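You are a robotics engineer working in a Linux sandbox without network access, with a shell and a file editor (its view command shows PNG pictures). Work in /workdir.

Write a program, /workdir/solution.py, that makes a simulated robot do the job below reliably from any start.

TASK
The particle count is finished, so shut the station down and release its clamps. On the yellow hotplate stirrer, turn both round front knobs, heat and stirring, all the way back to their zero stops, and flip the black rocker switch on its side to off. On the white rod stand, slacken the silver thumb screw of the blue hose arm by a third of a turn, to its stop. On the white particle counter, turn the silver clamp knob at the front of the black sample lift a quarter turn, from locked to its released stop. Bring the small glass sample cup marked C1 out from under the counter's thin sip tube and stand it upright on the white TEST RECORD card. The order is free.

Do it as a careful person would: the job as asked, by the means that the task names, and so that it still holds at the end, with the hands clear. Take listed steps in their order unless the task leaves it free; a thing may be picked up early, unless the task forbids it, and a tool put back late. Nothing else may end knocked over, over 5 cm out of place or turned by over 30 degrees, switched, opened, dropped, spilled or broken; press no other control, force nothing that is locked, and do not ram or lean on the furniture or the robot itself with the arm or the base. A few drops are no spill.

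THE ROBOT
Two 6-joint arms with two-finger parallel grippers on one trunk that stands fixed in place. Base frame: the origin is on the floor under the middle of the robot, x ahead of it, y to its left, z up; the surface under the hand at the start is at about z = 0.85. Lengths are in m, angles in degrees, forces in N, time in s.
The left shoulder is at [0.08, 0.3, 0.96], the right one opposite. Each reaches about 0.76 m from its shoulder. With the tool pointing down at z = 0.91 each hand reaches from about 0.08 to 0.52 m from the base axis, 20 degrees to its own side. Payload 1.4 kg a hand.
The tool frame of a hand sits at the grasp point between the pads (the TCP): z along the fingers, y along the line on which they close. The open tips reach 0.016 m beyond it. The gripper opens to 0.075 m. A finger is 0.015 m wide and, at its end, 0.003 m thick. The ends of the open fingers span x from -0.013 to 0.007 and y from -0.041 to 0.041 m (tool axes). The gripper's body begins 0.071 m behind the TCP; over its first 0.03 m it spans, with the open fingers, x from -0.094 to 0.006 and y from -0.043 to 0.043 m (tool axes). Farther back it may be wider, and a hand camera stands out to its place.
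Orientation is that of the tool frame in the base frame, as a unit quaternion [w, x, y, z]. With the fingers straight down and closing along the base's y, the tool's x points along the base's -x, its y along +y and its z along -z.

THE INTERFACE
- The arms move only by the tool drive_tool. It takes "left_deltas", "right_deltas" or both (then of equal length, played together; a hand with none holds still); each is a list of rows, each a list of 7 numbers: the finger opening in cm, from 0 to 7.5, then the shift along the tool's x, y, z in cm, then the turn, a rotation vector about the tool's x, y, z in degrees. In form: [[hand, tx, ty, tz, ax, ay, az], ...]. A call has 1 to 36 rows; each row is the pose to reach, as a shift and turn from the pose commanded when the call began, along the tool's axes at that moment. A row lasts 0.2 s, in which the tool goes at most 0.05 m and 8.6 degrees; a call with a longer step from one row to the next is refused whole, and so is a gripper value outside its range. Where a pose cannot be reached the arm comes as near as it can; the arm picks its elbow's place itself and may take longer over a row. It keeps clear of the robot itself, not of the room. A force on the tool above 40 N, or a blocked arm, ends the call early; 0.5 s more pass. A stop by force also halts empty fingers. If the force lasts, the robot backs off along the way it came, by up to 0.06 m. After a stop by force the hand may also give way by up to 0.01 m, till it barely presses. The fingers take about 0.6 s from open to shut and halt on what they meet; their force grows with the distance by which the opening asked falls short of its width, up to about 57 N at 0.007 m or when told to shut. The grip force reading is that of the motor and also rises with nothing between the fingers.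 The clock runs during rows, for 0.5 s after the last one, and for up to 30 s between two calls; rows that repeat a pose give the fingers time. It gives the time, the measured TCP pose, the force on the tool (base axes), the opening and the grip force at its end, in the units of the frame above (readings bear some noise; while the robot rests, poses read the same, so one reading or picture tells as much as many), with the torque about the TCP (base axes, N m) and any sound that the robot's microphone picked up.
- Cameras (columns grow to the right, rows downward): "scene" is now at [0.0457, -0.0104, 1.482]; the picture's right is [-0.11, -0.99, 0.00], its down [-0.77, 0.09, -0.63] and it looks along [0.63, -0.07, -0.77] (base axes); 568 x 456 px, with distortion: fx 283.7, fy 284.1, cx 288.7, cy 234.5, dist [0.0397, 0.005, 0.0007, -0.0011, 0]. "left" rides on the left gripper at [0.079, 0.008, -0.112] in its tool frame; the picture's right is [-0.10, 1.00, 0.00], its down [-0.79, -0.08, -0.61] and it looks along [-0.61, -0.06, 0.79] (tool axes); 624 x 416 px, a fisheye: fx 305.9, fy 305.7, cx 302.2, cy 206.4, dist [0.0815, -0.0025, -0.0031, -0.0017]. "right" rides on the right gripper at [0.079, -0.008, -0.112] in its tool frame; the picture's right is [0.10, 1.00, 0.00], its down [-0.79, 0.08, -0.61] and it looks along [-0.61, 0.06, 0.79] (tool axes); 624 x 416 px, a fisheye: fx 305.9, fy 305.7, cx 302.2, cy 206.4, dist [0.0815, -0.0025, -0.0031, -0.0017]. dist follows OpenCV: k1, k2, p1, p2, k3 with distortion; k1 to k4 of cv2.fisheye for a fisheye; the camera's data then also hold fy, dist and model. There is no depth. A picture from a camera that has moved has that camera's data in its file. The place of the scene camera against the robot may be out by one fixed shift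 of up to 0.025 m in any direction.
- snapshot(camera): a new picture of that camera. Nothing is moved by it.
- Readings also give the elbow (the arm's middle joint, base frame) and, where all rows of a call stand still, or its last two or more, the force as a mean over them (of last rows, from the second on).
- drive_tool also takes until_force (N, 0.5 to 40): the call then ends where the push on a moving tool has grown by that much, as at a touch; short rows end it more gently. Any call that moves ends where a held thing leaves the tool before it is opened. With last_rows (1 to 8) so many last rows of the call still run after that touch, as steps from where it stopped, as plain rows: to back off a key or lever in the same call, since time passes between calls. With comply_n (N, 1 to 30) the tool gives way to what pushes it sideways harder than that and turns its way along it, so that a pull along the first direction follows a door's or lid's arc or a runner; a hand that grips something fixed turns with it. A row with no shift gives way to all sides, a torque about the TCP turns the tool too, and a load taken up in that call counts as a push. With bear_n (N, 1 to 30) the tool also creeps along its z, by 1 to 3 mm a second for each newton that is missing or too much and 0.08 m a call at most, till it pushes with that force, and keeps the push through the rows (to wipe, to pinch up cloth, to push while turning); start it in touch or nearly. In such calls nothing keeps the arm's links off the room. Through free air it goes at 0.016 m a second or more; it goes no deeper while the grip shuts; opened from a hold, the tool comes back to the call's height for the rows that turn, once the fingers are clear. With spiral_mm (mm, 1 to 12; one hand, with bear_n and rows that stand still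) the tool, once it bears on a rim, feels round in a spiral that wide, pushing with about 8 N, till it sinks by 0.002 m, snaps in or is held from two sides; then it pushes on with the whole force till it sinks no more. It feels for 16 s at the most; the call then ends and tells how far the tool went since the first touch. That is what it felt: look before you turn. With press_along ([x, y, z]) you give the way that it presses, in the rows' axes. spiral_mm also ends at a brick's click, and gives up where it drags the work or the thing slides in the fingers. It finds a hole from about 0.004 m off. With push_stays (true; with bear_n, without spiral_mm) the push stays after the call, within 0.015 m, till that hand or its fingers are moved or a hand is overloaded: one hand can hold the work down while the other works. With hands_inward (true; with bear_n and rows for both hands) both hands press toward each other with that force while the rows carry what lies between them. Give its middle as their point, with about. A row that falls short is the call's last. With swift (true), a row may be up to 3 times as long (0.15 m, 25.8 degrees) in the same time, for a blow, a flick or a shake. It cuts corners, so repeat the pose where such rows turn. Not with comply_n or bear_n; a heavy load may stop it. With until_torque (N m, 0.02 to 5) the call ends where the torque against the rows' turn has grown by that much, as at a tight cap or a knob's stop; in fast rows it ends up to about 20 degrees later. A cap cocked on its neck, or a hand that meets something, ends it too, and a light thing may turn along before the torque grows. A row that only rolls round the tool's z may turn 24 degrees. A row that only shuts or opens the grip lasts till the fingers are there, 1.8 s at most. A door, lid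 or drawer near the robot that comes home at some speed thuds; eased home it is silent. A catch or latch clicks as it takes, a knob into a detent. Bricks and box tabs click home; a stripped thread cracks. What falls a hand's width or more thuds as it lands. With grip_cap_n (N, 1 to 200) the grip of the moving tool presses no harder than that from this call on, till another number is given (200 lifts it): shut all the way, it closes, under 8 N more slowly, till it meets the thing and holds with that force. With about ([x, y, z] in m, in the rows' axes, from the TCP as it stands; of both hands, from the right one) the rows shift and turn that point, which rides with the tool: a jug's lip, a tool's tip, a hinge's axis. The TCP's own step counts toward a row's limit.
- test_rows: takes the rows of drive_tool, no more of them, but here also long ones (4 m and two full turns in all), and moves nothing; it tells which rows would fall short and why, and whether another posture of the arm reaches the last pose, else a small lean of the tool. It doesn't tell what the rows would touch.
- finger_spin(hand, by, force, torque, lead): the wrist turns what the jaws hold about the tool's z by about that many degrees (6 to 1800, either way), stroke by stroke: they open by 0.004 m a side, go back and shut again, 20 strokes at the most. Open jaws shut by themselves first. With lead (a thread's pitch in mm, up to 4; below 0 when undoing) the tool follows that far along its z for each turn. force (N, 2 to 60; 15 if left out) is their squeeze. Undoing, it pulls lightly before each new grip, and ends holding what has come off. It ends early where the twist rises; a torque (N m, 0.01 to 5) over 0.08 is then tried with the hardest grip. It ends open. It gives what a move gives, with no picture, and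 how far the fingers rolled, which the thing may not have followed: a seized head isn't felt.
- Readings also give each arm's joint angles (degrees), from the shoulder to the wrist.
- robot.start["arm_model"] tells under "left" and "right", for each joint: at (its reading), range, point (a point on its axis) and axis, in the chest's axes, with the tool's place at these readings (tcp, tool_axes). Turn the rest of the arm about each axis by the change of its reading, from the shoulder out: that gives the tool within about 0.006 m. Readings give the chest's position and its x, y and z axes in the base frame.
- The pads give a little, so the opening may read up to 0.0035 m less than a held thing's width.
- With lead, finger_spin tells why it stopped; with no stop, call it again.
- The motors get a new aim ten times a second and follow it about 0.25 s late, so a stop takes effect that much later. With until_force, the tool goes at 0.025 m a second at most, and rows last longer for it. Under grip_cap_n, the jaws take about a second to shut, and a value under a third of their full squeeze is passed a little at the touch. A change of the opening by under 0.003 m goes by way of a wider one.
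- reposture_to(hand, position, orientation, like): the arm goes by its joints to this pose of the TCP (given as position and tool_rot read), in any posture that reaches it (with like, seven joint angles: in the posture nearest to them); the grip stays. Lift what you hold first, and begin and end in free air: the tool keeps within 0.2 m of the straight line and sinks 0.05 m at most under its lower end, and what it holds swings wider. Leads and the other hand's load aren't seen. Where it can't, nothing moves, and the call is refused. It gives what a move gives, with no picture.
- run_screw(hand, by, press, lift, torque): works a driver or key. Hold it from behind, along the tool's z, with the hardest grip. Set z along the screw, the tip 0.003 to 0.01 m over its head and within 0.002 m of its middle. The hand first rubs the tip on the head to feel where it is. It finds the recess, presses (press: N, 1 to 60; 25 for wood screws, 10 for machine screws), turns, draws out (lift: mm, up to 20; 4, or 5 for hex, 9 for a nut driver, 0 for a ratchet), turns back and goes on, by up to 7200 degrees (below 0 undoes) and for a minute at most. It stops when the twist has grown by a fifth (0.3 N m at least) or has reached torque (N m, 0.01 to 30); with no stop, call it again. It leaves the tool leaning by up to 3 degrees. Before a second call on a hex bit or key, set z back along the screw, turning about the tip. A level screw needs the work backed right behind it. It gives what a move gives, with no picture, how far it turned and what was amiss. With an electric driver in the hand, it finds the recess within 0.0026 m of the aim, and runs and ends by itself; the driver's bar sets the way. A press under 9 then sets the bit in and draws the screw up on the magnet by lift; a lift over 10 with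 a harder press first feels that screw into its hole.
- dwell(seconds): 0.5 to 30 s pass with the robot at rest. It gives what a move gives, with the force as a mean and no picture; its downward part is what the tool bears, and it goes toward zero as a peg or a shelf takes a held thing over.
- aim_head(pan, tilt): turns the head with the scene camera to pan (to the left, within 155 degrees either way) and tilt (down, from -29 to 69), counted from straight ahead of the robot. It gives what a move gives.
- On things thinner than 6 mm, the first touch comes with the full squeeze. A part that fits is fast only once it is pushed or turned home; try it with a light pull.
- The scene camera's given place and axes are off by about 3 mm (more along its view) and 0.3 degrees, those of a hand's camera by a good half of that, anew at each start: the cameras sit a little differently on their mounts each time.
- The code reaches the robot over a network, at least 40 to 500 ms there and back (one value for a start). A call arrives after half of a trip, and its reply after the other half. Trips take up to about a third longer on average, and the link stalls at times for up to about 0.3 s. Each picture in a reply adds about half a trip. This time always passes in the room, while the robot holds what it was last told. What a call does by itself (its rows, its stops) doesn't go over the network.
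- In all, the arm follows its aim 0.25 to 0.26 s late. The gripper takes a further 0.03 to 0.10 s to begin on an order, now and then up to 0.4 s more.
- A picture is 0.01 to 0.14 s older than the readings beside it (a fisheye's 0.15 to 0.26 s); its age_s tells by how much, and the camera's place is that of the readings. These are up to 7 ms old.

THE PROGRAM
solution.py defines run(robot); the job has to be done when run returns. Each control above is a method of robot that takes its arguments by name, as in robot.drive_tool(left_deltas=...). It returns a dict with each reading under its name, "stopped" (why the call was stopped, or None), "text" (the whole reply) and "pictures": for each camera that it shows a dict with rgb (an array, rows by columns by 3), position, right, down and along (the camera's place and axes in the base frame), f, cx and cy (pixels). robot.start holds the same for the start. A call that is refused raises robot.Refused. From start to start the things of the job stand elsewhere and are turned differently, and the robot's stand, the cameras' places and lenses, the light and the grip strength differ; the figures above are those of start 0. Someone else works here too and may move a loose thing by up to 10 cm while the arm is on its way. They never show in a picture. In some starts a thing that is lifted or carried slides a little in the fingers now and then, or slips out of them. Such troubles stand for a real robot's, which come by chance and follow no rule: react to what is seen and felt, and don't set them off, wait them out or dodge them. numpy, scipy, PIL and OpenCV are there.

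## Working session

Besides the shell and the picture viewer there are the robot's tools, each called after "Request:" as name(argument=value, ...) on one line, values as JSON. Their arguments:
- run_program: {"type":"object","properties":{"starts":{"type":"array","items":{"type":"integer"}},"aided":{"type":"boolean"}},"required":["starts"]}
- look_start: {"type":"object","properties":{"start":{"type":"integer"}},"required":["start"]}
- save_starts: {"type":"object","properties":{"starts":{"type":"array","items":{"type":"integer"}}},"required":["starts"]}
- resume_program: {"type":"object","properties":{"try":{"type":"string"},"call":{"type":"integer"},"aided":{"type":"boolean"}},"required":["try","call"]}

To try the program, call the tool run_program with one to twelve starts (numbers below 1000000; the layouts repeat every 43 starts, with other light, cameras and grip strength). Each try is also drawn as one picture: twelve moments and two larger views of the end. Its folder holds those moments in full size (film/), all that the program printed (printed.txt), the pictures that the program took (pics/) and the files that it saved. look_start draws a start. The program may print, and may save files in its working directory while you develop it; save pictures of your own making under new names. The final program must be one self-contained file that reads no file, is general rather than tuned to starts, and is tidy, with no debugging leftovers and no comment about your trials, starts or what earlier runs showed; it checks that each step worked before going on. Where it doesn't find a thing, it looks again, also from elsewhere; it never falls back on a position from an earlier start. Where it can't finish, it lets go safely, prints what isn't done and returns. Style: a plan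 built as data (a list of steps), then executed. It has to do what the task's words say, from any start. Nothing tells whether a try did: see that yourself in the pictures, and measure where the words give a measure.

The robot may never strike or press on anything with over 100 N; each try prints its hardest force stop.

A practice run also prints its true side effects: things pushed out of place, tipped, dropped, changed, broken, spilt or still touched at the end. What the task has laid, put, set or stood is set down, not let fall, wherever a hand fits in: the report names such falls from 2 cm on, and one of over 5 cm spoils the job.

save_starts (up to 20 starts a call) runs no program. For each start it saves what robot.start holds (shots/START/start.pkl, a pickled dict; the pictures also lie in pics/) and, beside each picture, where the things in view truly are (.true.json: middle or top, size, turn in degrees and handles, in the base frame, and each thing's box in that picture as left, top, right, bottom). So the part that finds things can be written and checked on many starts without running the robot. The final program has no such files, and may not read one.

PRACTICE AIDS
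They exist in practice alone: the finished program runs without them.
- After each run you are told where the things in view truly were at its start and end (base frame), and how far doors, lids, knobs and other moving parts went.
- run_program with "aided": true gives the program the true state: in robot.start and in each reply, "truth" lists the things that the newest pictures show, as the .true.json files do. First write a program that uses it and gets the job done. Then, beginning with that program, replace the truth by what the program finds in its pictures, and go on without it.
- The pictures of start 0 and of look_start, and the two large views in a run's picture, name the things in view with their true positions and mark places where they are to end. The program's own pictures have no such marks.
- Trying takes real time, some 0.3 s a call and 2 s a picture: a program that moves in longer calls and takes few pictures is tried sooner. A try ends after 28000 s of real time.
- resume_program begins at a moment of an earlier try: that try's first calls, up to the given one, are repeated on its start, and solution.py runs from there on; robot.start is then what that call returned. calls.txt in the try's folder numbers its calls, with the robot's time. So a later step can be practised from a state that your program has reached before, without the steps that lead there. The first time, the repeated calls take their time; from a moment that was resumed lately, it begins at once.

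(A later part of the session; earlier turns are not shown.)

View /workdir/view/a.png

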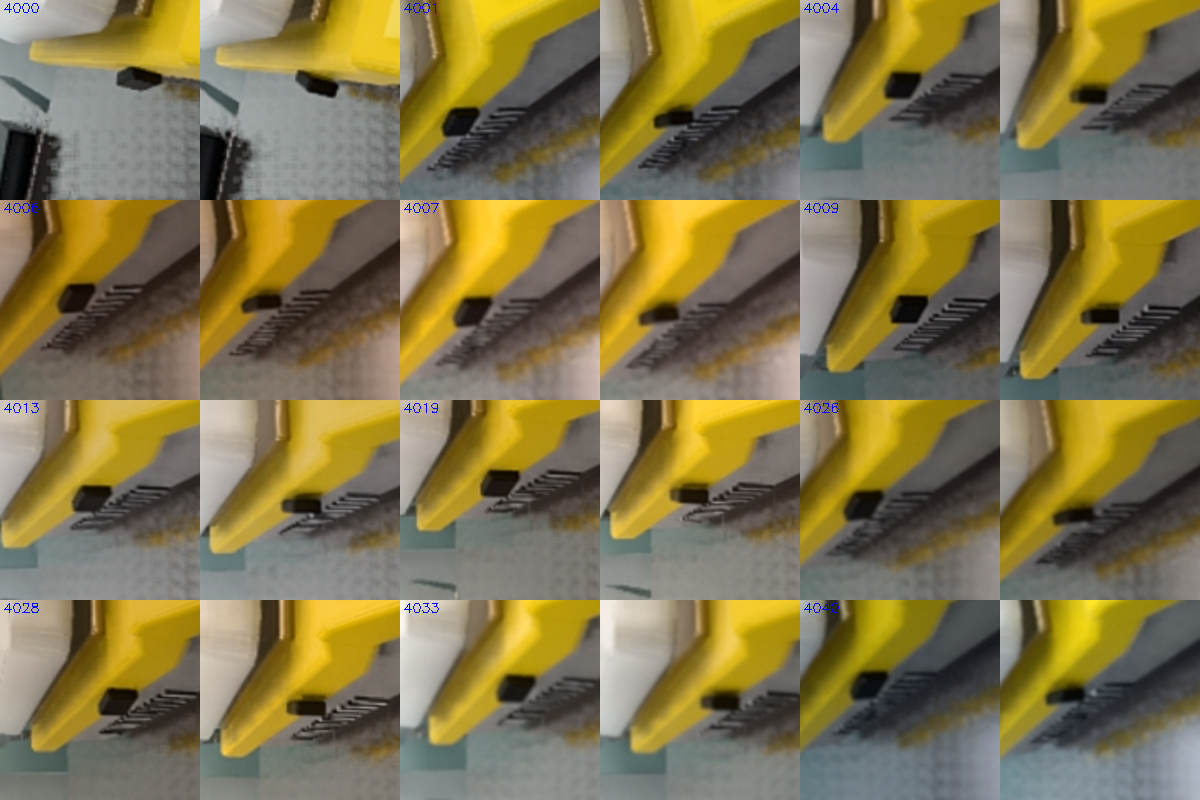

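Request:
run_program(starts=[4991,4992,4997,4999,5001,5007,5009,5012,5014,5021,5023,5025])

```text
start 4991: the program ran to its end; ended at 383 s after 223 calls; force stops 0; side effects: none; picture: runs/044_start4991/film.png
truly, at the start (base frame, m): heat knob middle [0.598, 0.141, 0.901], turned to 120.0 degrees (shut 0.0, open 270.0); stirring knob middle [0.601, 0.057, 0.901], turned to 135.0 degrees (shut 0.0, open 270.0); arm thumb screw middle [0.705, -0.058, 1.152], turned to 0.0 degrees (shut 0.0, open 120.0); lift clamp knob middle [0.593, -0.444, 0.902], turned to 0.0 degrees (shut 0.0, open 90.0); sample cup middle [0.64, -0.331, 0.892], turned 44.0 degrees; test record card middle [0.538, -0.183, 0.851], turned 145.0 degrees; sample lift middle [0.634, -0.402, 0.884], slid to -0.0 (shut 0.0, open 0.035); control key middle [0.563, -0.592, 0.873], slid to -0.0 (shut 0.0, open 0.003); shift key middle [0.583, -0.599, 0.874], slid to -0.0 (shut 0.0, open 0.003); function key middle [0.566, -0.613, 0.873], slid to -0.0 (shut 0.0, open 0.003); caps lock key middle [0.601, -0.591, 0.876], slid to -0.0 (shut 0.0, open 0.003); tab key middle [0.62, -0.587, 0.878], slid to -0.0 (shut 0.0, open 0.003); grave key middle [0.638, -0.58, 0.88], slid to -0.0 (shut 0.0, open 0.003); system key middle [0.568, -0.632, 0.873], slid to -0.0 (shut 0.0, open 0.003); escape key middle [0.655, -0.577, 0.882], slid to -0.0 (shut 0.0, open 0.003); letter a key middle [0.604, -0.617, 0.876], slid to -0.0 (shut 0.0, open 0.003)
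truly, at the end (base frame, m): heat knob middle [0.598, 0.141, 0.901], turned to 0.0 degrees (shut 0.0, open 270.0); stirring knob middle [0.601, 0.057, 0.901], turned to 0.0 degrees (shut 0.0, open 270.0); arm thumb screw middle [0.705, -0.058, 1.084], turned to 120.0 degrees (shut 0.0, open 120.0); lift clamp knob middle [0.593, -0.444, 0.902], turned to 90.0 degrees (shut 0.0, open 90.0); sample cup middle [0.536, -0.18, 0.87], turned 44.0 degrees; test record card middle [0.54, -0.183, 0.851], turned 145.0 degrees; control key middle [0.563, -0.592, 0.873], slid to -0.0 (shut 0.0, open 0.003); sample lift middle [0.634, -0.402, 0.884], slid to -0.0 (shut 0.0, open 0.035); function key middle [0.566, -0.613, 0.873], slid to -0.0 (shut 0.0, open 0.003); shift key middle [0.583, -0.599, 0.874], slid to -0.0 (shut 0.0, open 0.003); system key middle [0.568, -0.632, 0.873], slid to -0.0 (shut 0.0, open 0.003); caps lock key middle [0.601, -0.591, 0.876], slid to -0.0 (shut 0.0, open 0.003)
truly, parts that move: heat knob turns from 0 (shut) to 270 (open) degrees: 120 at the start, -0 to 120 on the way, 0 at the end; stirring knob turns from 0 (shut) to 270 (open) degrees: 135 at the start, -0 to 135 on the way, 0 at the end; arm thumb screw turns from 0 (shut) to 120 (open) degrees: 0 at the start, 0 to 120 on the way, 120 at the end; lift clamp knob turns from 0 (shut) to 90 (open) degrees: 0 at the start, 0 to 90 on the way, 90 at the end; sample lift slides from 0 (shut) to 35 (open) mm: -0 at the start, -0 to -0 on the way, -0 at the end; control key slides from 0 (shut) to 3 (open) mm: -0 at the start, -0 to -0 on the way, -0 at the end; shift key slides from 0 (shut) to 3 (open) mm: -0 at the start, -0 to -0 on the way, -0 at the end; function key slides from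 0 (shut) to 3 (open) mm: -0 at the start, -0 to -0 on the way, -0 at the end

start 4992: the program ran to its end; ended at 400 s after 208 calls; force stops 0; side effects: none; picture: runs/044_start4992/film.png
truly, at the start (base frame, m): heat knob middle [0.498, 0.291, 0.901], turned to 120.0 degrees (shut 0.0, open 270.0); stirring knob middle [0.501, 0.207, 0.901], turned to 135.0 degrees (shut 0.0, open 270.0); stirrer power switch middle [0.625, 0.361, 0.902], turned to 13.0 degrees (shut -13.0, open 13.0); arm thumb screw middle [0.605, 0.092, 1.152], turned to 0.0 degrees (shut 0.0, open 120.0); lift clamp knob middle [0.493, -0.294, 0.902], turned to 0.0 degrees (shut 0.0, open 90.0); sample cup middle [0.53, -0.217, 0.892], turned 38.0 degrees; test record card middle [0.41, 0.053, 0.851], turned 73.0 degrees; function key middle [0.466, -0.463, 0.873], slid to -0.0 (shut 0.0, open 0.003); sample lift middle [0.534, -0.252, 0.884], slid to -0.0 (shut 0.0, open 0.035); system key middle [0.468, -0.482, 0.873], slid to -0.0 (shut 0.0, open 0.003); letter z key middle [0.487, -0.479, 0.874], slid to -0.0 (shut 0.0, open 0.003); letter a key middle [0.504, -0.467, 0.876], slid to -0.0 (shut 0.0, open 0.003); alt key middle [0.471, -0.5, 0.873], slid to -0.0 (shut 0.0, open 0.003); letter x key middle [0.489, -0.498, 0.874], slid to -0.0 (shut 0.0, open 0.003); letter s key middle [0.507, -0.486, 0.876], slid to -0.0 (shut 0.0, open 0.003); letter w key middle [0.525, -0.479, 0.878], slid to -0.0 (shut 0.0, open 0.003)
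truly, at the end (base frame, m): heat knob middle [0.498, 0.291, 0.901], turned to 0.0 degrees (shut 0.0, open 270.0); stirring knob middle [0.501, 0.207, 0.901], turned to 0.0 degrees (shut 0.0, open 270.0); arm thumb screw middle [0.605, 0.092, 1.084], turned to 120.0 degrees (shut 0.0, open 120.0); lift clamp knob middle [0.493, -0.294, 0.902], turned to 90.0 degrees (shut 0.0, open 90.0); sample cup middle [0.408, 0.054, 0.87], turned 58.0 degrees; test record card middle [0.411, 0.054, 0.851], turned 73.0 degrees; control key middle [0.463, -0.442, 0.873], slid to -0.0 (shut 0.0, open 0.003); function key middle [0.466, -0.463, 0.873], slid to -0.0 (shut 0.0, open 0.003); system key middle [0.468, -0.482, 0.873], slid to -0.0 (shut 0.0, open 0.003); shift key middle [0.483, -0.449, 0.874], slid to -0.0 (shut 0.0, open 0.003); alt key middle [0.471, -0.5, 0.873], slid to -0.0 (shut 0.0, open 0.003); letter z key middle [0.487, -0.479, 0.874], slid to -0.0 (shut 0.0, open 0.003); caps lock key middle [0.501, -0.441, 0.876], slid to -0.0 (shut 0.0, open 0.003); letter x key middle [0.489, -0.498, 0.874], slid to -0.0 (shut 0.0, open 0.003); letter a key middle [0.504, -0.467, 0.876], slid to -0.0 (shut 0.0, open 0.003); tab key middle [0.52, -0.437, 0.878], slid to -0.0 (shut 0.0, open 0.003)
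truly, parts that move: heat knob turns from 0 (shut) to 270 (open) degrees: 120 at the start, -0 to 120.1 on the way, 0 at the end; stirring knob turns from 0 (shut) to 270 (open) degrees: 135 at the start, -0 to 135 on the way, 0 at the end; stirrer power switch turns from -13 (shut) to 13 (open) degrees: 13 at the start, -13 to 13 on the way, -13 at the end; arm thumb screw turns from 0 (shut) to 120 (open) degrees: 0 at the start, 0 to 120 on the way, 120 at the end; lift clamp knob turns from 0 (shut) to 90 (open) degrees: 0 at the start, 0 to 90 on the way, 90 at the end; function key slides from 0 (shut) to 3 (open) mm: -0 at the start, -0 to -0 on the way, -0 at the end; sample lift slides from 0 (shut) to 35 (open) mm: -0 at the start, -0 to -0 on the way, -0 at the end; system key slides from 0 (shut) to 3 (open) mm: -0 at the start, -0 to -0 on the way, -0 at the end

start 4997: the program ran to its end; ended at 400 s after 251 calls; force stops 0; side effects: none; picture: runs/044_start4997/film.png
truly, at the start (base frame, m): heat knob middle [0.598, 0.191, 0.901], turned to 120.0 degrees (shut 0.0, open 270.0); stirring knob middle [0.601, 0.107, 0.901], turned to 135.0 degrees (shut 0.0, open 270.0); arm thumb screw middle [0.705, -0.008, 1.152], turned to 0.0 degrees (shut 0.0, open 120.0); lift clamp knob middle [0.593, -0.394, 0.902], turned to 0.0 degrees (shut 0.0, open 90.0); sample cup middle [0.639, -0.311, 0.892], turned -44.0 degrees; test record card middle [0.466, -0.193, 0.851], turned 111.0 degrees; sample lift middle [0.634, -0.352, 0.884], slid to -0.0 (shut 0.0, open 0.035); control key middle [0.563, -0.542, 0.873], slid to -0.0 (shut 0.0, open 0.003); shift key middle [0.583, -0.549, 0.874], slid to -0.0 (shut 0.0, open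 0.003); function key middle [0.566, -0.563, 0.873], slid to -0.0 (shut 0.0, open 0.003); caps lock key middle [0.601, -0.541, 0.876], slid to -0.0 (shut 0.0, open 0.003); tab key middle [0.62, -0.537, 0.878], slid to -0.0 (shut 0.0, open 0.003); system key middle [0.568, -0.582, 0.873], slid to -0.0 (shut 0.0, open 0.003); grave key middle [0.638, -0.53, 0.88], slid to -0.0 (shut 0.0, open 0.003); letter z key middle [0.587, -0.579, 0.874], slid to -0.0 (shut 0.0, open 0.003); letter a key middle [0.604, -0.567, 0.876], slid to -0.0 (shut 0.0, open 0.003)
truly, at the end (base frame, m): heat knob middle [0.598, 0.191, 0.901], turned to 0.0 degrees (shut 0.0, open 270.0); stirring knob middle [0.601, 0.107, 0.901], turned to 0.1 degrees (shut 0.0, open 270.0); stirrer power switch middle [0.726, 0.261, 0.902], turned to -13.0 degrees (shut -13.0, open 13.0); arm thumb screw middle [0.706, -0.008, 1.084], turned to 120.0 degrees (shut 0.0, open 120.0); lift clamp knob middle [0.593, -0.394, 0.902], turned to 90.0 degrees (shut 0.0, open 90.0); sample cup middle [0.467, -0.19, 0.87], turned -48.0 degrees; test record card middle [0.469, -0.192, 0.851], turned 111.0 degrees; control key middle [0.563, -0.542, 0.873], slid to -0.0 (shut 0.0, open 0.003); function key middle [0.566, -0.563, 0.873], slid to -0.0 (shut 0.0, open 0.003); shift key middle [0.583, -0.549, 0.874], slid to -0.0 (shut 0.0, open 0.003); system key middle [0.568, -0.582, 0.873], slid to -0.0 (shut 0.0, open 0.003); sample lift middle [0.634, -0.352, 0.884], slid to -0.0 (shut 0.0, open 0.035); caps lock key middle [0.601, -0.541, 0.876], slid to -0.0 (shut 0.0, open 0.003); alt key middle [0.571, -0.6, 0.873], slid to -0.0 (shut 0.0, open 0.003); letter z key middle [0.587, -0.579, 0.874], slid to -0.0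 (shut 0.0, open 0.003); letter a key middle [0.604, -0.567, 0.876], slid to -0.0 (shut 0.0, open 0.003)
truly, parts that move: heat knob turns from 0 (shut) to 270 (open) degrees: 120 at the start, -0 to 120 on the way, 0 at the end; stirring knob turns from 0 (shut) to 270 (open) degrees: 135 at the start, -0 to 135 on the way, 0.1 at the end; arm thumb screw turns from 0 (shut) to 120 (open) degrees: 0 at the start, 0 to 120 on the way, 120 at the end; lift clamp knob turns from 0 (shut) to 90 (open) degrees: 0 at the start, 0 to 90 on the way, 90 at the end; sample lift slides from 0 (shut) to 35 (open) mm: -0 at the start, -0 to -0 on the way, -0 at the end; control key slides from 0 (shut) to 3 (open) mm: -0 at the start, -0 to -0 on the way, -0 at the end; shift key slides from 0 (shut) to 3 (open) mm: -0 at the start, -0 to -0 on the way, -0 at the end; function key slides from 0 (shut) to 3 (open) mm: -0 at the start, -0 to -0 on the way, -0 at the end

start 4999: the program ran to its end; ended at 345 s after 210 calls; force stops 0; side effects: none; picture: runs/044_start4999/film.png
truly, at the start (base frame, m): heat knob middle [0.498, 0.191, 0.901], turned to 120.0 degrees (shut 0.0, open 270.0); stirring knob middle [0.501, 0.107, 0.901], turned to 135.0 degrees (shut 0.0, open 270.0); arm thumb screw middle [0.605, -0.008, 1.152], turned to 0.0 degrees (shut 0.0, open 120.0); sample cup middle [0.548, -0.271, 0.892], turned -5.0 degrees; test record card middle [0.377, -0.108, 0.851], turned 100.0 degrees; sample lift middle [0.534, -0.352, 0.884], slid to -0.0 (shut 0.0, open 0.035); control key middle [0.463, -0.542, 0.873], slid to -0.0 (shut 0.0, open 0.003); shift key middle [0.483, -0.549, 0.874], slid to -0.0 (shut 0.0, open 0.003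); function key middle [0.466, -0.563, 0.873], slid to -0.0 (shut 0.0, open 0.003); hotplate stirrer middle [0.649, 0.156, 0.9], turned -87.0 degrees; caps lock key middle [0.501, -0.541, 0.876], slid to -0.0 (shut 0.0, open 0.003); tab key middle [0.52, -0.537, 0.878], slid to -0.0 (shut 0.0, open 0.003); system key middle [0.468, -0.582, 0.873], slid to -0.0 (shut 0.0, open 0.003); grave key middle [0.538, -0.53, 0.88], slid to -0.0 (shut 0.0, open 0.003); letter z key middle [0.487, -0.579, 0.874], slid to -0.0 (shut 0.0, open 0.003); letter a key middle [0.504, -0.567, 0.876], slid to -0.0 (shut 0.0, open 0.003)
truly, at the end (base frame, m): heat knob middle [0.498, 0.191, 0.901], turned to 0.0 degrees (shut 0.0, open 270.0); stirring knob middle [0.501, 0.107, 0.901], turned to 0.1 degrees (shut 0.0, open 270.0); stirrer power switch middle [0.626, 0.261, 0.902], turned to -13.0 degrees (shut -13.0, open 13.0); arm thumb screw middle [0.605, -0.008, 1.084], turned to 120.0 degrees (shut 0.0, open 120.0); lift clamp knob middle [0.493, -0.394, 0.902], turned to 90.0 degrees (shut 0.0, open 90.0); sample cup middle [0.381, -0.108, 0.87], turned -5.0 degrees; test record card middle [0.38, -0.109, 0.851], turned 100.0 degrees; control key middle [0.463, -0.542, 0.873], slid to -0.0 (shut 0.0, open 0.003); sample lift middle [0.534, -0.352, 0.884], slid to -0.0 (shut 0.0, open 0.035); function key middle [0.466, -0.563, 0.873], slid to -0.0 (shut 0.0, open 0.003); shift key middle [0.483, -0.549, 0.874], slid to -0.0 (shut 0.0, open 0.003); caps lock key middle [0.501, -0.541, 0.876], slid to -0.0 (shut 0.0, open 0.003); system key middle [0.468, -0.582, 0.873], slid to -0.0 (shut 0.0, open 0.003); letter z key middle [0.487, -0.579, 0.874], slid to -0.0 (shut 0.0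, open 0.003); tab key middle [0.52, -0.537, 0.878], slid to -0.0 (shut 0.0, open 0.003); alt key middle [0.471, -0.6, 0.873], slid to -0.0 (shut 0.0, open 0.003)
truly, parts that move: heat knob turns from 0 (shut) to 270 (open) degrees: 120 at the start, -0 to 120.1 on the way, 0 at the end; stirring knob turns from 0 (shut) to 270 (open) degrees: 135 at the start, -0 to 135 on the way, 0.1 at the end; arm thumb screw turns from 0 (shut) to 120 (open) degrees: 0 at the start, 0 to 120 on the way, 120 at the end; sample lift slides from 0 (shut) to 35 (open) mm: -0 at the start, -0 to -0 on the way, -0 at the end; control key slides from 0 (shut) to 3 (open) mm: -0 at the start, -0 to -0 on the way, -0 at the end; shift key slides from 0 (shut) to 3 (open) mm: -0 at the start, -0 to -0 on the way, -0 at the end; function key slides from 0 (shut) to 3 (open) mm: -0 at the start, -0 to -0 on the way, -0 at the end; caps lock key slides from 0 (shut) to 3 (open) mm: -0 at the start, -0 to -0 on the way, -0 at the end

start 5001: the program ran to its end; ended at 342 s after 222 calls; force stops 0; side effects: none; picture: runs/044_start5001/film.png
truly, at the start (base frame, m): heat knob middle [0.598, 0.241, 0.901], turned to 120.0 degrees (shut 0.0, open 270.0); stirring knob middle [0.601, 0.157, 0.901], turned to 135.0 degrees (shut 0.0, open 270.0); arm thumb screw middle [0.705, 0.042, 1.152], turned to 0.0 degrees (shut 0.0, open 120.0); lift clamp knob middle [0.593, -0.344, 0.902], turned to 0.0 degrees (shut 0.0, open 90.0); sample cup middle [0.619, -0.246, 0.892], turned 101.0 degrees; test record card middle [0.5, -0.132, 0.851], turned -62.0 degrees; sample lift middle [0.634, -0.302, 0.884], slid to -0.0 (shut 0.0, open 0.035); control key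 middle [0.563, -0.492, 0.873], slid to -0.0 (shut 0.0, open 0.003); function key middle [0.566, -0.513, 0.873], slid to -0.0 (shut 0.0, open 0.003); shift key middle [0.583, -0.499, 0.874], slid to -0.0 (shut 0.0, open 0.003); caps lock key middle [0.601, -0.491, 0.876], slid to -0.0 (shut 0.0, open 0.003); system key middle [0.568, -0.532, 0.873], slid to -0.0 (shut 0.0, open 0.003); tab key middle [0.62, -0.487, 0.878], slid to -0.0 (shut 0.0, open 0.003); letter z key middle [0.587, -0.529, 0.874], slid to -0.0 (shut 0.0, open 0.003); grave key middle [0.638, -0.48, 0.88], slid to -0.0 (shut 0.0, open 0.003); letter a key middle [0.604, -0.517, 0.876], slid to -0.0 (shut 0.0, open 0.003)
truly, at the end (base frame, m): heat knob middle [0.598, 0.241, 0.901], turned to 0.0 degrees (shut 0.0, open 270.0); stirring knob middle [0.601, 0.157, 0.901], turned to 0.0 degrees (shut 0.0, open 270.0); stirrer power switch middle [0.726, 0.311, 0.902], turned to -13.0 degrees (shut -13.0, open 13.0); arm thumb screw middle [0.705, 0.042, 1.084], turned to 120.0 degrees (shut 0.0, open 120.0); lift clamp knob middle [0.593, -0.344, 0.902], turned to 90.0 degrees (shut 0.0, open 90.0); sample cup middle [0.502, -0.131, 0.87], turned 101.0 degrees; test record card middle [0.502, -0.131, 0.851], turned -62.0 degrees; control key middle [0.563, -0.492, 0.873], slid to -0.0 (shut 0.0, open 0.003); function key middle [0.566, -0.513, 0.873], slid to -0.0 (shut 0.0, open 0.003); system key middle [0.568, -0.532, 0.873], slid to -0.0 (shut 0.0, open 0.003); shift key middle [0.583, -0.499, 0.874], slid to -0.0 (shut 0.0, open 0.003); alt key middle [0.571, -0.55, 0.873], slid to -0.0 (shut 0.0, open 0.003); caps lock key middle [0.601, -0.491, 0.876], slid to -0.0 (shut 0.0, open 0.003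); letter z key middle [0.587, -0.529, 0.874], slid to -0.0 (shut 0.0, open 0.003); letter x key middle [0.589, -0.548, 0.874], slid to -0.0 (shut 0.0, open 0.003); letter a key middle [0.604, -0.517, 0.876], slid to -0.0 (shut 0.0, open 0.003)
truly, parts that move: heat knob turns from 0 (shut) to 270 (open) degrees: 120 at the start, -0 to 120 on the way, 0 at the end; stirring knob turns from 0 (shut) to 270 (open) degrees: 135 at the start, -0 to 135 on the way, 0 at the end; arm thumb screw turns from 0 (shut) to 120 (open) degrees: 0 at the start, 0 to 120 on the way, 120 at the end; lift clamp knob turns from 0 (shut) to 90 (open) degrees: 0 at the start, 0 to 90 on the way, 90 at the end; sample lift slides from 0 (shut) to 35 (open) mm: -0 at the start, -0 to -0 on the way, -0 at the end; control key slides from 0 (shut) to 3 (open) mm: -0 at the start, -0 to -0 on the way, -0 at the end; function key slides from 0 (shut) to 3 (open) mm: -0 at the start, -0 to -0 on the way, -0 at the end; shift key slides from 0 (shut) to 3 (open) mm: -0 at the start, -0 to -0 on the way, -0 at the end

start 5007: the program ran to its end; ended at 357 s after 212 calls; force stops 0; side effects: none; picture: runs/044_start5007/film.png
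truly, at the start (base frame, m): heat knob middle [0.598, 0.291, 0.901], turned to 120.0 degrees (shut 0.0, open 270.0); stirring knob middle [0.601, 0.207, 0.901], turned to 135.0 degrees (shut 0.0, open 270.0); arm thumb screw middle [0.705, 0.092, 1.152], turned to 0.0 degrees (shut 0.0, open 120.0); lift clamp knob middle [0.593, -0.294, 0.902], turned to 0.0 degrees (shut 0.0, open 90.0); sample cup middle [0.624, -0.227, 0.892], turned -7.0 degrees; test record card middle [0.539, -0.142, 0.851], turned -108.0 degrees; function key middle [0.566, -0.463, 0.873], slid to -0.0 (shut 0.0, open 0.003); sample lift middle [0.634, -0.252, 0.884], slid to -0.0 (shut 0.0, open 0.035); system key middle [0.568, -0.482, 0.873], slid to -0.0 (shut 0.0, open 0.003); letter z key middle [0.587, -0.479, 0.874], slid to -0.0 (shut 0.0, open 0.003); alt key middle [0.571, -0.5, 0.873], slid to -0.0 (shut 0.0, open 0.003); letter x key middle [0.589, -0.498, 0.874], slid to -0.0 (shut 0.0, open 0.003); letter s key middle [0.607, -0.486, 0.876], slid to -0.0 (shut 0.0, open 0.003); letter w key middle [0.625, -0.479, 0.878], slid to -0.0 (shut 0.0, open 0.003); letter c key middle [0.592, -0.517, 0.874], slid to -0.0 (shut 0.0, open 0.003); letter d key middle [0.609, -0.505, 0.876], slid to -0.0 (shut 0.0, open 0.003)
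truly, at the end (base frame, m): heat knob middle [0.598, 0.291, 0.901], turned to 0.0 degrees (shut 0.0, open 270.0); stirring knob middle [0.601, 0.207, 0.901], turned to 0.0 degrees (shut 0.0, open 270.0); stirrer power switch middle [0.726, 0.361, 0.902], turned to -13.0 degrees (shut -13.0, open 13.0); arm thumb screw middle [0.706, 0.092, 1.084], turned to 120.0 degrees (shut 0.0, open 120.0); lift clamp knob middle [0.593, -0.294, 0.902], turned to 90.0 degrees (shut 0.0, open 90.0); sample cup middle [0.537, -0.142, 0.87], turned -8.0 degrees; test record card middle [0.541, -0.141, 0.851], turned -108.0 degrees; control key middle [0.563, -0.442, 0.873], slid to -0.0 (shut 0.0, open 0.003); function key middle [0.566, -0.463, 0.873], slid to -0.0 (shut 0.0, open 0.003); system key middle [0.568, -0.482, 0.873], slid to -0.0 (shut 0.0, open 0.003); shift key middle [0.583, -0.449, 0.874], slid to -0.0 (shut 0.0, open 0.003); alt key middle [0.571, -0.5, 0.873], slid to -0.0 (shut 0.0, open 0.003); letter z key middle [0.587, -0.479, 0.874], slid to -0.0 (shut 0.0, open 0.003); caps lock key middle [0.601, -0.441, 0.876], slid to -0.0 (shut 0.0, open 0.003); letter x key middle [0.589, -0.498, 0.874], slid to -0.0 (shut 0.0, open 0.003); letter a key middle [0.604, -0.467, 0.876], slid to -0.0 (shut 0.0, open 0.003)
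truly, parts that move: heat knob turns from 0 (shut) to 270 (open) degrees: 120 at the start, -0 to 120 on the way, 0 at the end; stirring knob turns from 0 (shut) to 270 (open) degrees: 135 at the start, -0 to 135 on the way, 0 at the end; arm thumb screw turns from 0 (shut) to 120 (open) degrees: 0 at the start, 0 to 120 on the way, 120 at the end; lift clamp knob turns from 0 (shut) to 90 (open) degrees: 0 at the start, 0 to 90 on the way, 90 at the end; function key slides from 0 (shut) to 3 (open) mm: -0 at the start, -0 to -0 on the way, -0 at the end; sample lift slides from 0 (shut) to 35 (open) mm: -0 at the start, -0 to -0 on the way, -0 at the end; system key slides from 0 (shut) to 3 (open) mm: -0 at the start, -0 to -0 on the way, -0 at the end; letter z key slides from 0 (shut) to 3 (open) mm: -0 at the start, -0 to -0 on the way, -0 at the end

start 5009: the program ran to its end; ended at 503 s after 285 calls; force stops 0; side effects: none; picture: runs/044_start5009/film.png
truly, at the start (base frame, m): heat knob middle [0.648, 0.191, 0.901], turned to 120.0 degrees (shut 0.0, open 270.0); stirring knob middle [0.651, 0.107, 0.901], turned to 135.0 degrees (shut 0.0, open 270.0); arm thumb screw middle [0.755, -0.008, 1.152], turned to 0.0 degrees (shut 0.0, open 120.0); lift clamp knob middle [0.643, -0.394, 0.902], turned to 0.0 degrees (shut 0.0, open 90.0); sample cup middle [0.66, -0.334, 0.892], turned 77.0 degrees; test record card middle [0.589, -0.132, 0.851], turned 37.0 degrees; sample lift middle [0.684, -0.352, 0.884], slid to -0.0 (shut 0.0, open 0.035); control key middle [0.613, -0.542, 0.873], slid to -0.0 (shut 0.0, open 0.003); function key middle [0.616, -0.563, 0.873], slid to -0.0 (shut 0.0, open 0.003); shift key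 middle [0.633, -0.549, 0.874], slid to -0.0 (shut 0.0, open 0.003); caps lock key middle [0.651, -0.541, 0.876], slid to -0.0 (shut 0.0, open 0.003); system key middle [0.618, -0.582, 0.873], slid to -0.0 (shut 0.0, open 0.003); tab key middle [0.67, -0.537, 0.878], slid to -0.0 (shut 0.0, open 0.003); letter z key middle [0.637, -0.579, 0.874], slid to -0.0 (shut 0.0, open 0.003); grave key middle [0.688, -0.53, 0.88], slid to -0.0 (shut 0.0, open 0.003); letter a key middle [0.654, -0.567, 0.876], slid to -0.0 (shut 0.0, open 0.003)
truly, at the end (base frame, m): heat knob middle [0.648, 0.191, 0.901], turned to 0.1 degrees (shut 0.0, open 270.0); stirring knob middle [0.651, 0.107, 0.901], turned to 0.0 degrees (shut 0.0, open 270.0); stirrer power switch middle [0.776, 0.261, 0.902], turned to -13.0 degrees (shut -13.0, open 13.0); arm thumb screw middle [0.756, -0.005, 1.078], turned to 119.9 degrees (shut 0.0, open 120.0); lift clamp knob middle [0.643, -0.394, 0.902], turned to 90.0 degrees (shut 0.0, open 90.0); sample cup middle [0.59, -0.132, 0.87], turned 77.0 degrees; test record card middle [0.59, -0.133, 0.851], turned 37.0 degrees; control key middle [0.613, -0.542, 0.873], slid to -0.0 (shut 0.0, open 0.003); function key middle [0.616, -0.563, 0.873], slid to -0.0 (shut 0.0, open 0.003)
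truly, parts that move: heat knob turns from 0 (shut) to 270 (open) degrees: 120 at the start, -0 to 120 on the way, 0.1 at the end; stirring knob turns from 0 (shut) to 270 (open) degrees: 135 at the start, -0 to 135 on the way, 0 at the end; arm thumb screw turns from 0 (shut) to 120 (open) degrees: 0 at the start, 0 to 120 on the way, 119.9 at the end; lift clamp knob turns from 0 (shut) to 90 (open) degrees: 0 at the start, 0 to 90 on the way, 90 at the end; sample lift slides from 0 (shut) to 35 (open) mm: -0 at the start, -0 to -0 on the way, -0 at the end; control key slides from 0 (shut) to 3 (open) mm: -0 at the start, -0 to -0 on the way, -0 at the end; function key slides from 0 (shut) to 3 (open) mm: -0 at the start, -0 to -0 on the way, -0 at the end; shift key slides from 0 (shut) to 3 (open) mm: -0 at the start, -0 to -0 on the way, -0 at the end

start 5012: the program ran to its end; ended at 486 s after 296 calls; force stops 4, the hardest at 40 N; side effects: none; picture: runs/044_start5012/film.png
truly, at the start (base frame, m): heat knob middle [0.548, 0.341, 0.901], turned to 120.0 degrees (shut 0.0, open 270.0); stirring knob middle [0.551, 0.257, 0.901], turned to 135.0 degrees (shut 0.0, open 270.0); stirrer power switch middle [0.675, 0.411, 0.902], turned to 13.0 degrees (shut -13.0, open 13.0); arm thumb screw middle [0.655, 0.142, 1.152], turned to 0.0 degrees (shut 0.0, open 120.0); lift clamp knob middle [0.543, -0.244, 0.902], turned to 0.0 degrees (shut 0.0, open 90.0); sample cup middle [0.587, -0.182, 0.892], turned 13.0 degrees; test record card middle [0.479, 0.128, 0.851], turned 8.0 degrees; system key middle [0.518, -0.432, 0.873], slid to -0.0 (shut 0.0, open 0.003); letter z key middle [0.537, -0.429, 0.874], slid to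 -0.0 (shut 0.0, open 0.003); alt key middle [0.521, -0.45, 0.873], slid to -0.0 (shut 0.0, open 0.003); letter x key middle [0.539, -0.448, 0.874], slid to -0.0 (shut 0.0, open 0.003); sample lift middle [0.584, -0.202, 0.884], slid to -0.0 (shut 0.0, open 0.035); letter c key middle [0.542, -0.467, 0.874], slid to -0.0 (shut 0.0, open 0.003); escape key middle [0.605, -0.377, 0.882], slid to -0.0 (shut 0.0, open 0.003); letter d key middle [0.559, -0.455, 0.876], slid to -0.0 (shut 0.0, open 0.003); letter e key middle [0.577, -0.448, 0.878], slid to -0.0 (shut 0.0, open 0.003)
truly, at the end (base frame, m): heat knob middle [0.548, 0.341, 0.901], turned to 0.0 degrees (shut 0.0, open 270.0); stirring knob middle [0.551, 0.257, 0.901], turned to 0.0 degrees (shut 0.0, open 270.0); arm thumb screw middle [0.655, 0.142, 1.084], turned to 120.0 degrees (shut 0.0, open 120.0); lift clamp knob middle [0.543, -0.244, 0.902], turned to 90.0 degrees (shut 0.0, open 90.0); sample cup middle [0.475, 0.129, 0.87], turned 10.0 degrees; test record card middle [0.481, 0.13, 0.851], turned 8.0 degrees; control key middle [0.513, -0.392, 0.873], slid to -0.0 (shut 0.0, open 0.003); function key middle [0.516, -0.413, 0.873], slid to -0.0 (shut 0.0, open 0.003); system key middle [0.518, -0.432, 0.873], slid to -0.0 (shut 0.0, open 0.003); alt key middle [0.521, -0.45, 0.873], slid to -0.0 (shut 0.0, open 0.003); shift key middle [0.533, -0.399, 0.874], slid to -0.0 (shut 0.0, open 0.003); letter z key middle [0.537, -0.429, 0.874], slid to -0.0 (shut 0.0, open 0.003); letter x key middle [0.539, -0.448, 0.874], slid to -0.0 (shut 0.0, open 0.003); caps lock key middle [0.551, -0.391, 0.876], slid to -0.0 (shut 0.0, open 0.003); letter c key middle [0.542, -0.467, 0.874], slid to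 -0.0 (shut 0.0, open 0.003); letter a key middle [0.554, -0.417, 0.876], slid to -0.0 (shut 0.0, open 0.003)
truly, parts that move: heat knob turns from 0 (shut) to 270 (open) degrees: 120 at the start, -0 to 120.2 on the way, 0 at the end; stirring knob turns from 0 (shut) to 270 (open) degrees: 135 at the start, -0 to 135 on the way, 0 at the end; stirrer power switch turns from -13 (shut) to 13 (open) degrees: 13 at the start, -13 to 13 on the way, -13 at the end; arm thumb screw turns from 0 (shut) to 120 (open) degrees: 0 at the start, 0 to 120 on the way, 120 at the end; lift clamp knob turns from 0 (shut) to 90 (open) degrees: 0 at the start, 0 to 90 on the way, 90 at the end; system key slides from 0 (shut) to 3 (open) mm: -0 at the start, -0 to -0 on the way, -0 at the end; letter z key slides from 0 (shut) to 3 (open) mm: -0 at the start, -0 to -0 on the way, -0 at the end; alt key slides from 0 (shut) to 3 (open) mm: -0 at the start, -0 to -0 on the way, -0 at the end

start 5014: the program ran to its end; ended at 507 s after 255 calls; force stops 0; side effects: none; picture: runs/044_start5014/film.png
truly, at the start (base frame, m): heat knob middle [0.548, 0.141, 0.901], turned to 120.0 degrees (shut 0.0, open 270.0); stirring knob middle [0.551, 0.057, 0.901], turned to 135.0 degrees (shut 0.0, open 270.0); arm thumb screw middle [0.655, -0.058, 1.152], turned to 0.0 degrees (shut 0.0, open 120.0); lift clamp knob middle [0.543, -0.444, 0.902], turned to 0.0 degrees (shut 0.0, open 90.0); sample cup middle [0.592, -0.362, 0.892], turned 91.0 degrees; test record card middle [0.414, -0.192, 0.851], turned -117.0 degrees; sample lift middle [0.584, -0.402, 0.884], slid to -0.0 (shut 0.0, open 0.035); control key middle [0.513, -0.592, 0.873], slid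 to -0.0 (shut 0.0, open 0.003); shift key middle [0.533, -0.599, 0.874], slid to -0.0 (shut 0.0, open 0.003); caps lock key middle [0.551, -0.591, 0.876], slid to -0.0 (shut 0.0, open 0.003); function key middle [0.516, -0.613, 0.873], slid to -0.0 (shut 0.0, open 0.003); tab key middle [0.57, -0.587, 0.878], slid to -0.0 (shut 0.0, open 0.003); grave key middle [0.588, -0.58, 0.88], slid to -0.0 (shut 0.0, open 0.003); escape key middle [0.605, -0.577, 0.882], slid to -0.0 (shut 0.0, open 0.003); system key middle [0.518, -0.632, 0.873], slid to -0.0 (shut 0.0, open 0.003); letter a key middle [0.554, -0.617, 0.876], slid to -0.0 (shut 0.0, open 0.003)
truly, at the end (base frame, m): heat knob middle [0.548, 0.141, 0.901], turned to 0.0 degrees (shut 0.0, open 270.0); stirring knob middle [0.551, 0.057, 0.901], turned to 0.0 degrees (shut 0.0, open 270.0); arm thumb screw middle [0.655, -0.058, 1.083], turned to 120.0 degrees (shut 0.0, open 120.0); lift clamp knob middle [0.543, -0.444, 0.902], turned to 90.0 degrees (shut 0.0, open 90.0); sample cup middle [0.414, -0.187, 0.87], turned 91.0 degrees; test record card middle [0.417, -0.191, 0.851], turned -117.0 degrees; sample lift middle [0.584, -0.402, 0.884], slid to -0.0 (shut 0.0, open 0.035); control key middle [0.513, -0.592, 0.873], slid to -0.0 (shut 0.0, open 0.003); function key middle [0.516, -0.613, 0.873], slid to -0.0 (shut 0.0, open 0.003); shift key middle [0.533, -0.599, 0.874], slid to -0.0 (shut 0.0, open 0.003); system key middle [0.518, -0.632, 0.873], slid to -0.0 (shut 0.0, open 0.003); caps lock key middle [0.551, -0.591, 0.876], slid to -0.0 (shut 0.0, open 0.003); letter z key middle [0.537, -0.629, 0.874], slid to -0.0 (shut 0.0, open 0.003); tab key middle [0.57, -0.587, 0.878], slid to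 -0.0 (shut 0.0, open 0.003); alt key middle [0.521, -0.65, 0.873], slid to -0.0 (shut 0.0, open 0.003); letter a key middle [0.554, -0.617, 0.876], slid to -0.0 (shut 0.0, open 0.003)
truly, parts that move: heat knob turns from 0 (shut) to 270 (open) degrees: 120 at the start, -0 to 120 on the way, 0 at the end; stirring knob turns from 0 (shut) to 270 (open) degrees: 135 at the start, -0 to 135 on the way, 0 at the end; arm thumb screw turns from 0 (shut) to 120 (open) degrees: 0 at the start, 0 to 120 on the way, 120 at the end; lift clamp knob turns from 0 (shut) to 90 (open) degrees: 0 at the start, 0 to 90 on the way, 90 at the end; sample lift slides from 0 (shut) to 35 (open) mm: -0 at the start, -0 to 0.1 on the way, -0 at the end; control key slides from 0 (shut) to 3 (open) mm: -0 at the start, -0 to -0 on the way, -0 at the end; shift key slides from 0 (shut) to 3 (open) mm: -0 at the start, -0 to -0 on the way, -0 at the end; caps lock key slides from 0 (shut) to 3 (open) mm: -0 at the start, -0 to -0 on the way, -0 at the end

start 5021: the program ran to its end; ended at 460 s after 247 calls; force stops 0; side effects: none; picture: runs/044_start5021/film.png
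truly, at the start (base frame, m): heat knob middle [0.648, 0.141, 0.901], turned to 120.0 degrees (shut 0.0, open 270.0); stirring knob middle [0.651, 0.057, 0.901], turned to 135.0 degrees (shut 0.0, open 270.0); arm thumb screw middle [0.755, -0.058, 1.152], turned to 0.0 degrees (shut 0.0, open 120.0); lift clamp knob middle [0.643, -0.444, 0.902], turned to 0.0 degrees (shut 0.0, open 90.0); sample cup middle [0.669, -0.374, 0.892], turned -71.0 degrees; test record card middle [0.582, -0.103, 0.851], turned -179.0 degrees; sample lift middle [0.684, -0.402, 0.884], slid to -0.0 (shut 0.0, open 0.035); control key middle [0.613, -0.592, 0.873], slid to -0.0 (shut 0.0, open 0.003); shift key middle [0.633, -0.599, 0.874], slid to -0.0 (shut 0.0, open 0.003); function key middle [0.616, -0.613, 0.873], slid to -0.0 (shut 0.0, open 0.003); caps lock key middle [0.651, -0.591, 0.876], slid to -0.0 (shut 0.0, open 0.003); tab key middle [0.67, -0.587, 0.878], slid to -0.0 (shut 0.0, open 0.003); system key middle [0.618, -0.632, 0.873], slid to -0.0 (shut 0.0, open 0.003); grave key middle [0.688, -0.58, 0.88], slid to -0.0 (shut 0.0, open 0.003); letter z key middle [0.637, -0.629, 0.874], slid to -0.0 (shut 0.0, open 0.003); letter a key middle [0.654, -0.617, 0.876], slid to -0.0 (shut 0.0, open 0.003)
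truly, at the end (base frame, m): heat knob middle [0.648, 0.141, 0.901], turned to 0.0 degrees (shut 0.0, open 270.0); stirring knob middle [0.651, 0.057, 0.901], turned to 0.0 degrees (shut 0.0, open 270.0); arm thumb screw middle [0.756, -0.056, 1.079], turned to 120.0 degrees (shut 0.0, open 120.0); lift clamp knob middle [0.643, -0.444, 0.902], turned to 90.0 degrees (shut 0.0, open 90.0); sample cup middle [0.579, -0.105, 0.87], turned -69.0 degrees; test record card middle [0.583, -0.102, 0.851], turned -178.0 degrees
truly, parts that move: heat knob turns from 0 (shut) to 270 (open) degrees: 120 at the start, -0 to 120 on the way, 0 at the end; stirring knob turns from 0 (shut) to 270 (open) degrees: 135 at the start, -0 to 135 on the way, 0 at the end; arm thumb screw turns from 0 (shut) to 120 (open) degrees: 0 at the start, 0 to 120 on the way, 120 at the end; lift clamp knob turns from 0 (shut) to 90 (open) degrees: 0 at the start, 0 to 90 on the way, 90 at the end; sample lift slides from 0 (shut) to 35 (open) mm: -0 at the start, -0 to -0 on the way, -0 at the end; control key slides from 0 (shut) to 3 (open) mm: -0 at the start, -0 to -0 on the way, -0 at the end; shift key slides from 0 (shut) to 3 (open) mm: -0 at the start, -0 to -0 on the way, -0 at the end; function key slides from 0 (shut) to 3 (open) mm: -0 at the start, -0 to -0 on the way, -0 at the end

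start 5023: the program ran to its end; ended at 351 s after 208 calls; force stops 0; side effects: none; picture: runs/044_start5023/film.png
truly, at the start (base frame, m): heat knob middle [0.598, 0.291, 0.901], turned to 120.0 degrees (shut 0.0, open 270.0); stirring knob middle [0.601, 0.207, 0.901], turned to 135.0 degrees (shut 0.0, open 270.0); arm thumb screw middle [0.705, 0.092, 1.152], turned to 0.0 degrees (shut 0.0, open 120.0); lift clamp knob middle [0.593, -0.294, 0.902], turned to 0.0 degrees (shut 0.0, open 90.0); sample cup middle [0.635, -0.179, 0.892], turned 91.0 degrees; test record card middle [0.455, -0.112, 0.851], turned -27.0 degrees; sample lift middle [0.634, -0.252, 0.884], slid to -0.0 (shut 0.0, open 0.035); caps lock key middle [0.601, -0.441, 0.876], slid to -0.0 (shut 0.0, open 0.003); system key middle [0.568, -0.482, 0.873], slid to -0.0 (shut 0.0, open 0.003); tab key middle [0.62, -0.437, 0.878], slid to -0.0 (shut 0.0, open 0.003); letter z key middle [0.587, -0.479, 0.874], slid to -0.0 (shut 0.0, open 0.003); alt key middle [0.571, -0.5, 0.873], slid to -0.0 (shut 0.0, open 0.003); letter a key middle [0.604, -0.467, 0.876], slid to -0.0 (shut 0.0, open 0.003); grave key middle [0.638, -0.43, 0.88], slid to -0.0 (shut 0.0, open 0.003); letter x key middle [0.589, -0.498, 0.874], slid to -0.0 (shut 0.0, open 0.003); letter q key middle [0.623, -0.46, 0.878], slid to -0.0 (shut 0.0, open 0.003)
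truly, at the end (base frame, m): heat knob middle [0.598, 0.291, 0.901], turned to 0.0 degrees (shut 0.0, open 270.0); stirring knob middle [0.601, 0.207, 0.901], turned to 0.0 degrees (shut 0.0, open 270.0); stirrer power switch middle [0.726, 0.361, 0.902], turned to -13.0 degrees (shut -13.0, open 13.0); arm thumb screw middle [0.705, 0.092, 1.084], turned to 120.0 degrees (shut 0.0, open 120.0); lift clamp knob middle [0.593, -0.294, 0.902], turned to 90.0 degrees (shut 0.0, open 90.0); sample cup middle [0.455, -0.111, 0.87], turned 91.0 degrees; test record card middle [0.457, -0.112, 0.851], turned -27.0 degrees; control key middle [0.563, -0.442, 0.873], slid to -0.0 (shut 0.0, open 0.003); function key middle [0.566, -0.463, 0.873], slid to -0.0 (shut 0.0, open 0.003); system key middle [0.568, -0.482, 0.873], slid to -0.0 (shut 0.0, open 0.003); shift key middle [0.583, -0.449, 0.874], slid to -0.0 (shut 0.0, open 0.003); alt key middle [0.571, -0.5, 0.873], slid to -0.0 (shut 0.0, open 0.003); letter z key middle [0.587, -0.479, 0.874], slid to -0.0 (shut 0.0, open 0.003); caps lock key middle [0.601, -0.441, 0.876], slid to -0.0 (shut 0.0, open 0.003); letter x key middle [0.589, -0.498, 0.874], slid to -0.0 (shut 0.0, open 0.003); letter a key middle [0.604, -0.467, 0.876], slid to -0.0 (shut 0.0, open 0.003)
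truly, parts that move: heat knob turns from 0 (shut) to 270 (open) degrees: 120 at the start, -0 to 120 on the way, 0 at the end; stirring knob turns from 0 (shut) to 270 (open) degrees: 135 at the start, -0 to 135 on the way, 0 at the end; arm thumb screw turns from 0 (shut) to 120 (open) degrees: 0 at the start, 0 to 120 on the way, 120 at the end; lift clamp knob turns from 0 (shut) to 90 (open) degrees: 0 at the start, 0 to 90 on the way, 90 at the end; sample lift slides from 0 (shut) to 35 (open) mm: -0 at the start, -0 to -0 on the way, -0 at the end; caps lock key slides from 0 (shut) to 3 (open) mm: -0 at the start, -0 to -0 on the way, -0 at the end; system key slides from 0 (shut) to 3 (open) mm: -0 at the start, -0 to -0 on the way, -0 at the end; tab key slides from 0 (shut) to 3 (open) mm: -0 at the start, -0 to -0 on the way, -0 at the end

start 5025: the program ran to its end; ended at 428 s after 245 calls; force stops 0; side effects: none; picture: runs/044_start5025/film.png
truly, at the start (base frame, m): heat knob middle [0.648, 0.041, 0.901], turned to 120.0 degrees (shut 0.0, open 270.0); stirring knob middle [0.651, -0.043, 0.901], turned to 135.0 degrees (shut 0.0, open 270.0); stirrer power switch middle [0.775, 0.111, 0.902], turned to 13.0 degrees (shut -13.0, open 13.0); arm thumb screw middle [0.755, -0.158, 1.152], turned to 0.0 degrees (shut 0.0, open 120.0); lift clamp knob middle [0.643, -0.544, 0.902], turned to 0.0 degrees (shut 0.0, open 90.0); sample cup middle [0.669, -0.469, 0.892], turned 131.0 degrees; test record card middle [0.566, -0.372, 0.851], turned 81.0 degrees; sample lift middle [0.684, -0.502, 0.884], slid to -0.0 (shut 0.0, open 0.035); control key middle [0.613, -0.692, 0.873], slid to -0.0 (shut 0.0, open 0.003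)
truly, at the end (base frame, m): heat knob middle [0.648, 0.041, 0.901], turned to 0.1 degrees (shut 0.0, open 270.0); stirring knob middle [0.651, -0.043, 0.901], turned to 0.0 degrees (shut 0.0, open 270.0); arm thumb screw middle [0.757, -0.157, 1.08], turned to 120.0 degrees (shut 0.0, open 120.0); lift clamp knob middle [0.643, -0.544, 0.902], turned to 90.0 degrees (shut 0.0, open 90.0); sample cup middle [0.57, -0.37, 0.87], turned 130.0 degrees; test record card middle [0.568, -0.372, 0.851], turned 81.0 degrees
truly, parts that move: heat knob turns from 0 (shut) to 270 (open) degrees: 120 at the start, -0 to 120 on the way, 0.1 at the end; stirring knob turns from 0 (shut) to 270 (open) degrees: 135 at the start, -0 to 135.1 on the way, 0 at the end; stirrer power switch turns from -13 (shut) to 13 (open) degrees: 13 at the start, -13 to 13 on the way, -13 at the end; arm thumb screw turns from 0 (shut) to 120 (open) degrees: 0 at the start, 0 to 120 on the way, 120 at the end; lift clamp knob turns from 0 (shut) to 90 (open) degrees: 0 at the start, 0 to 90 on the way, 90 at the end; sample lift slides from 0 (shut) to 35 (open) mm: -0 at the start, -0 to -0 on the way, -0 at the end; control key slides from 0 (shut) to 3 (open) mm: -0 at the start, -0 to -0 on the way, -0 at the end; blue hose arm turns from 0 (shut) to 110 (open) degrees: 0 at the start, 0 to 2 on the way, -0 at the end
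```

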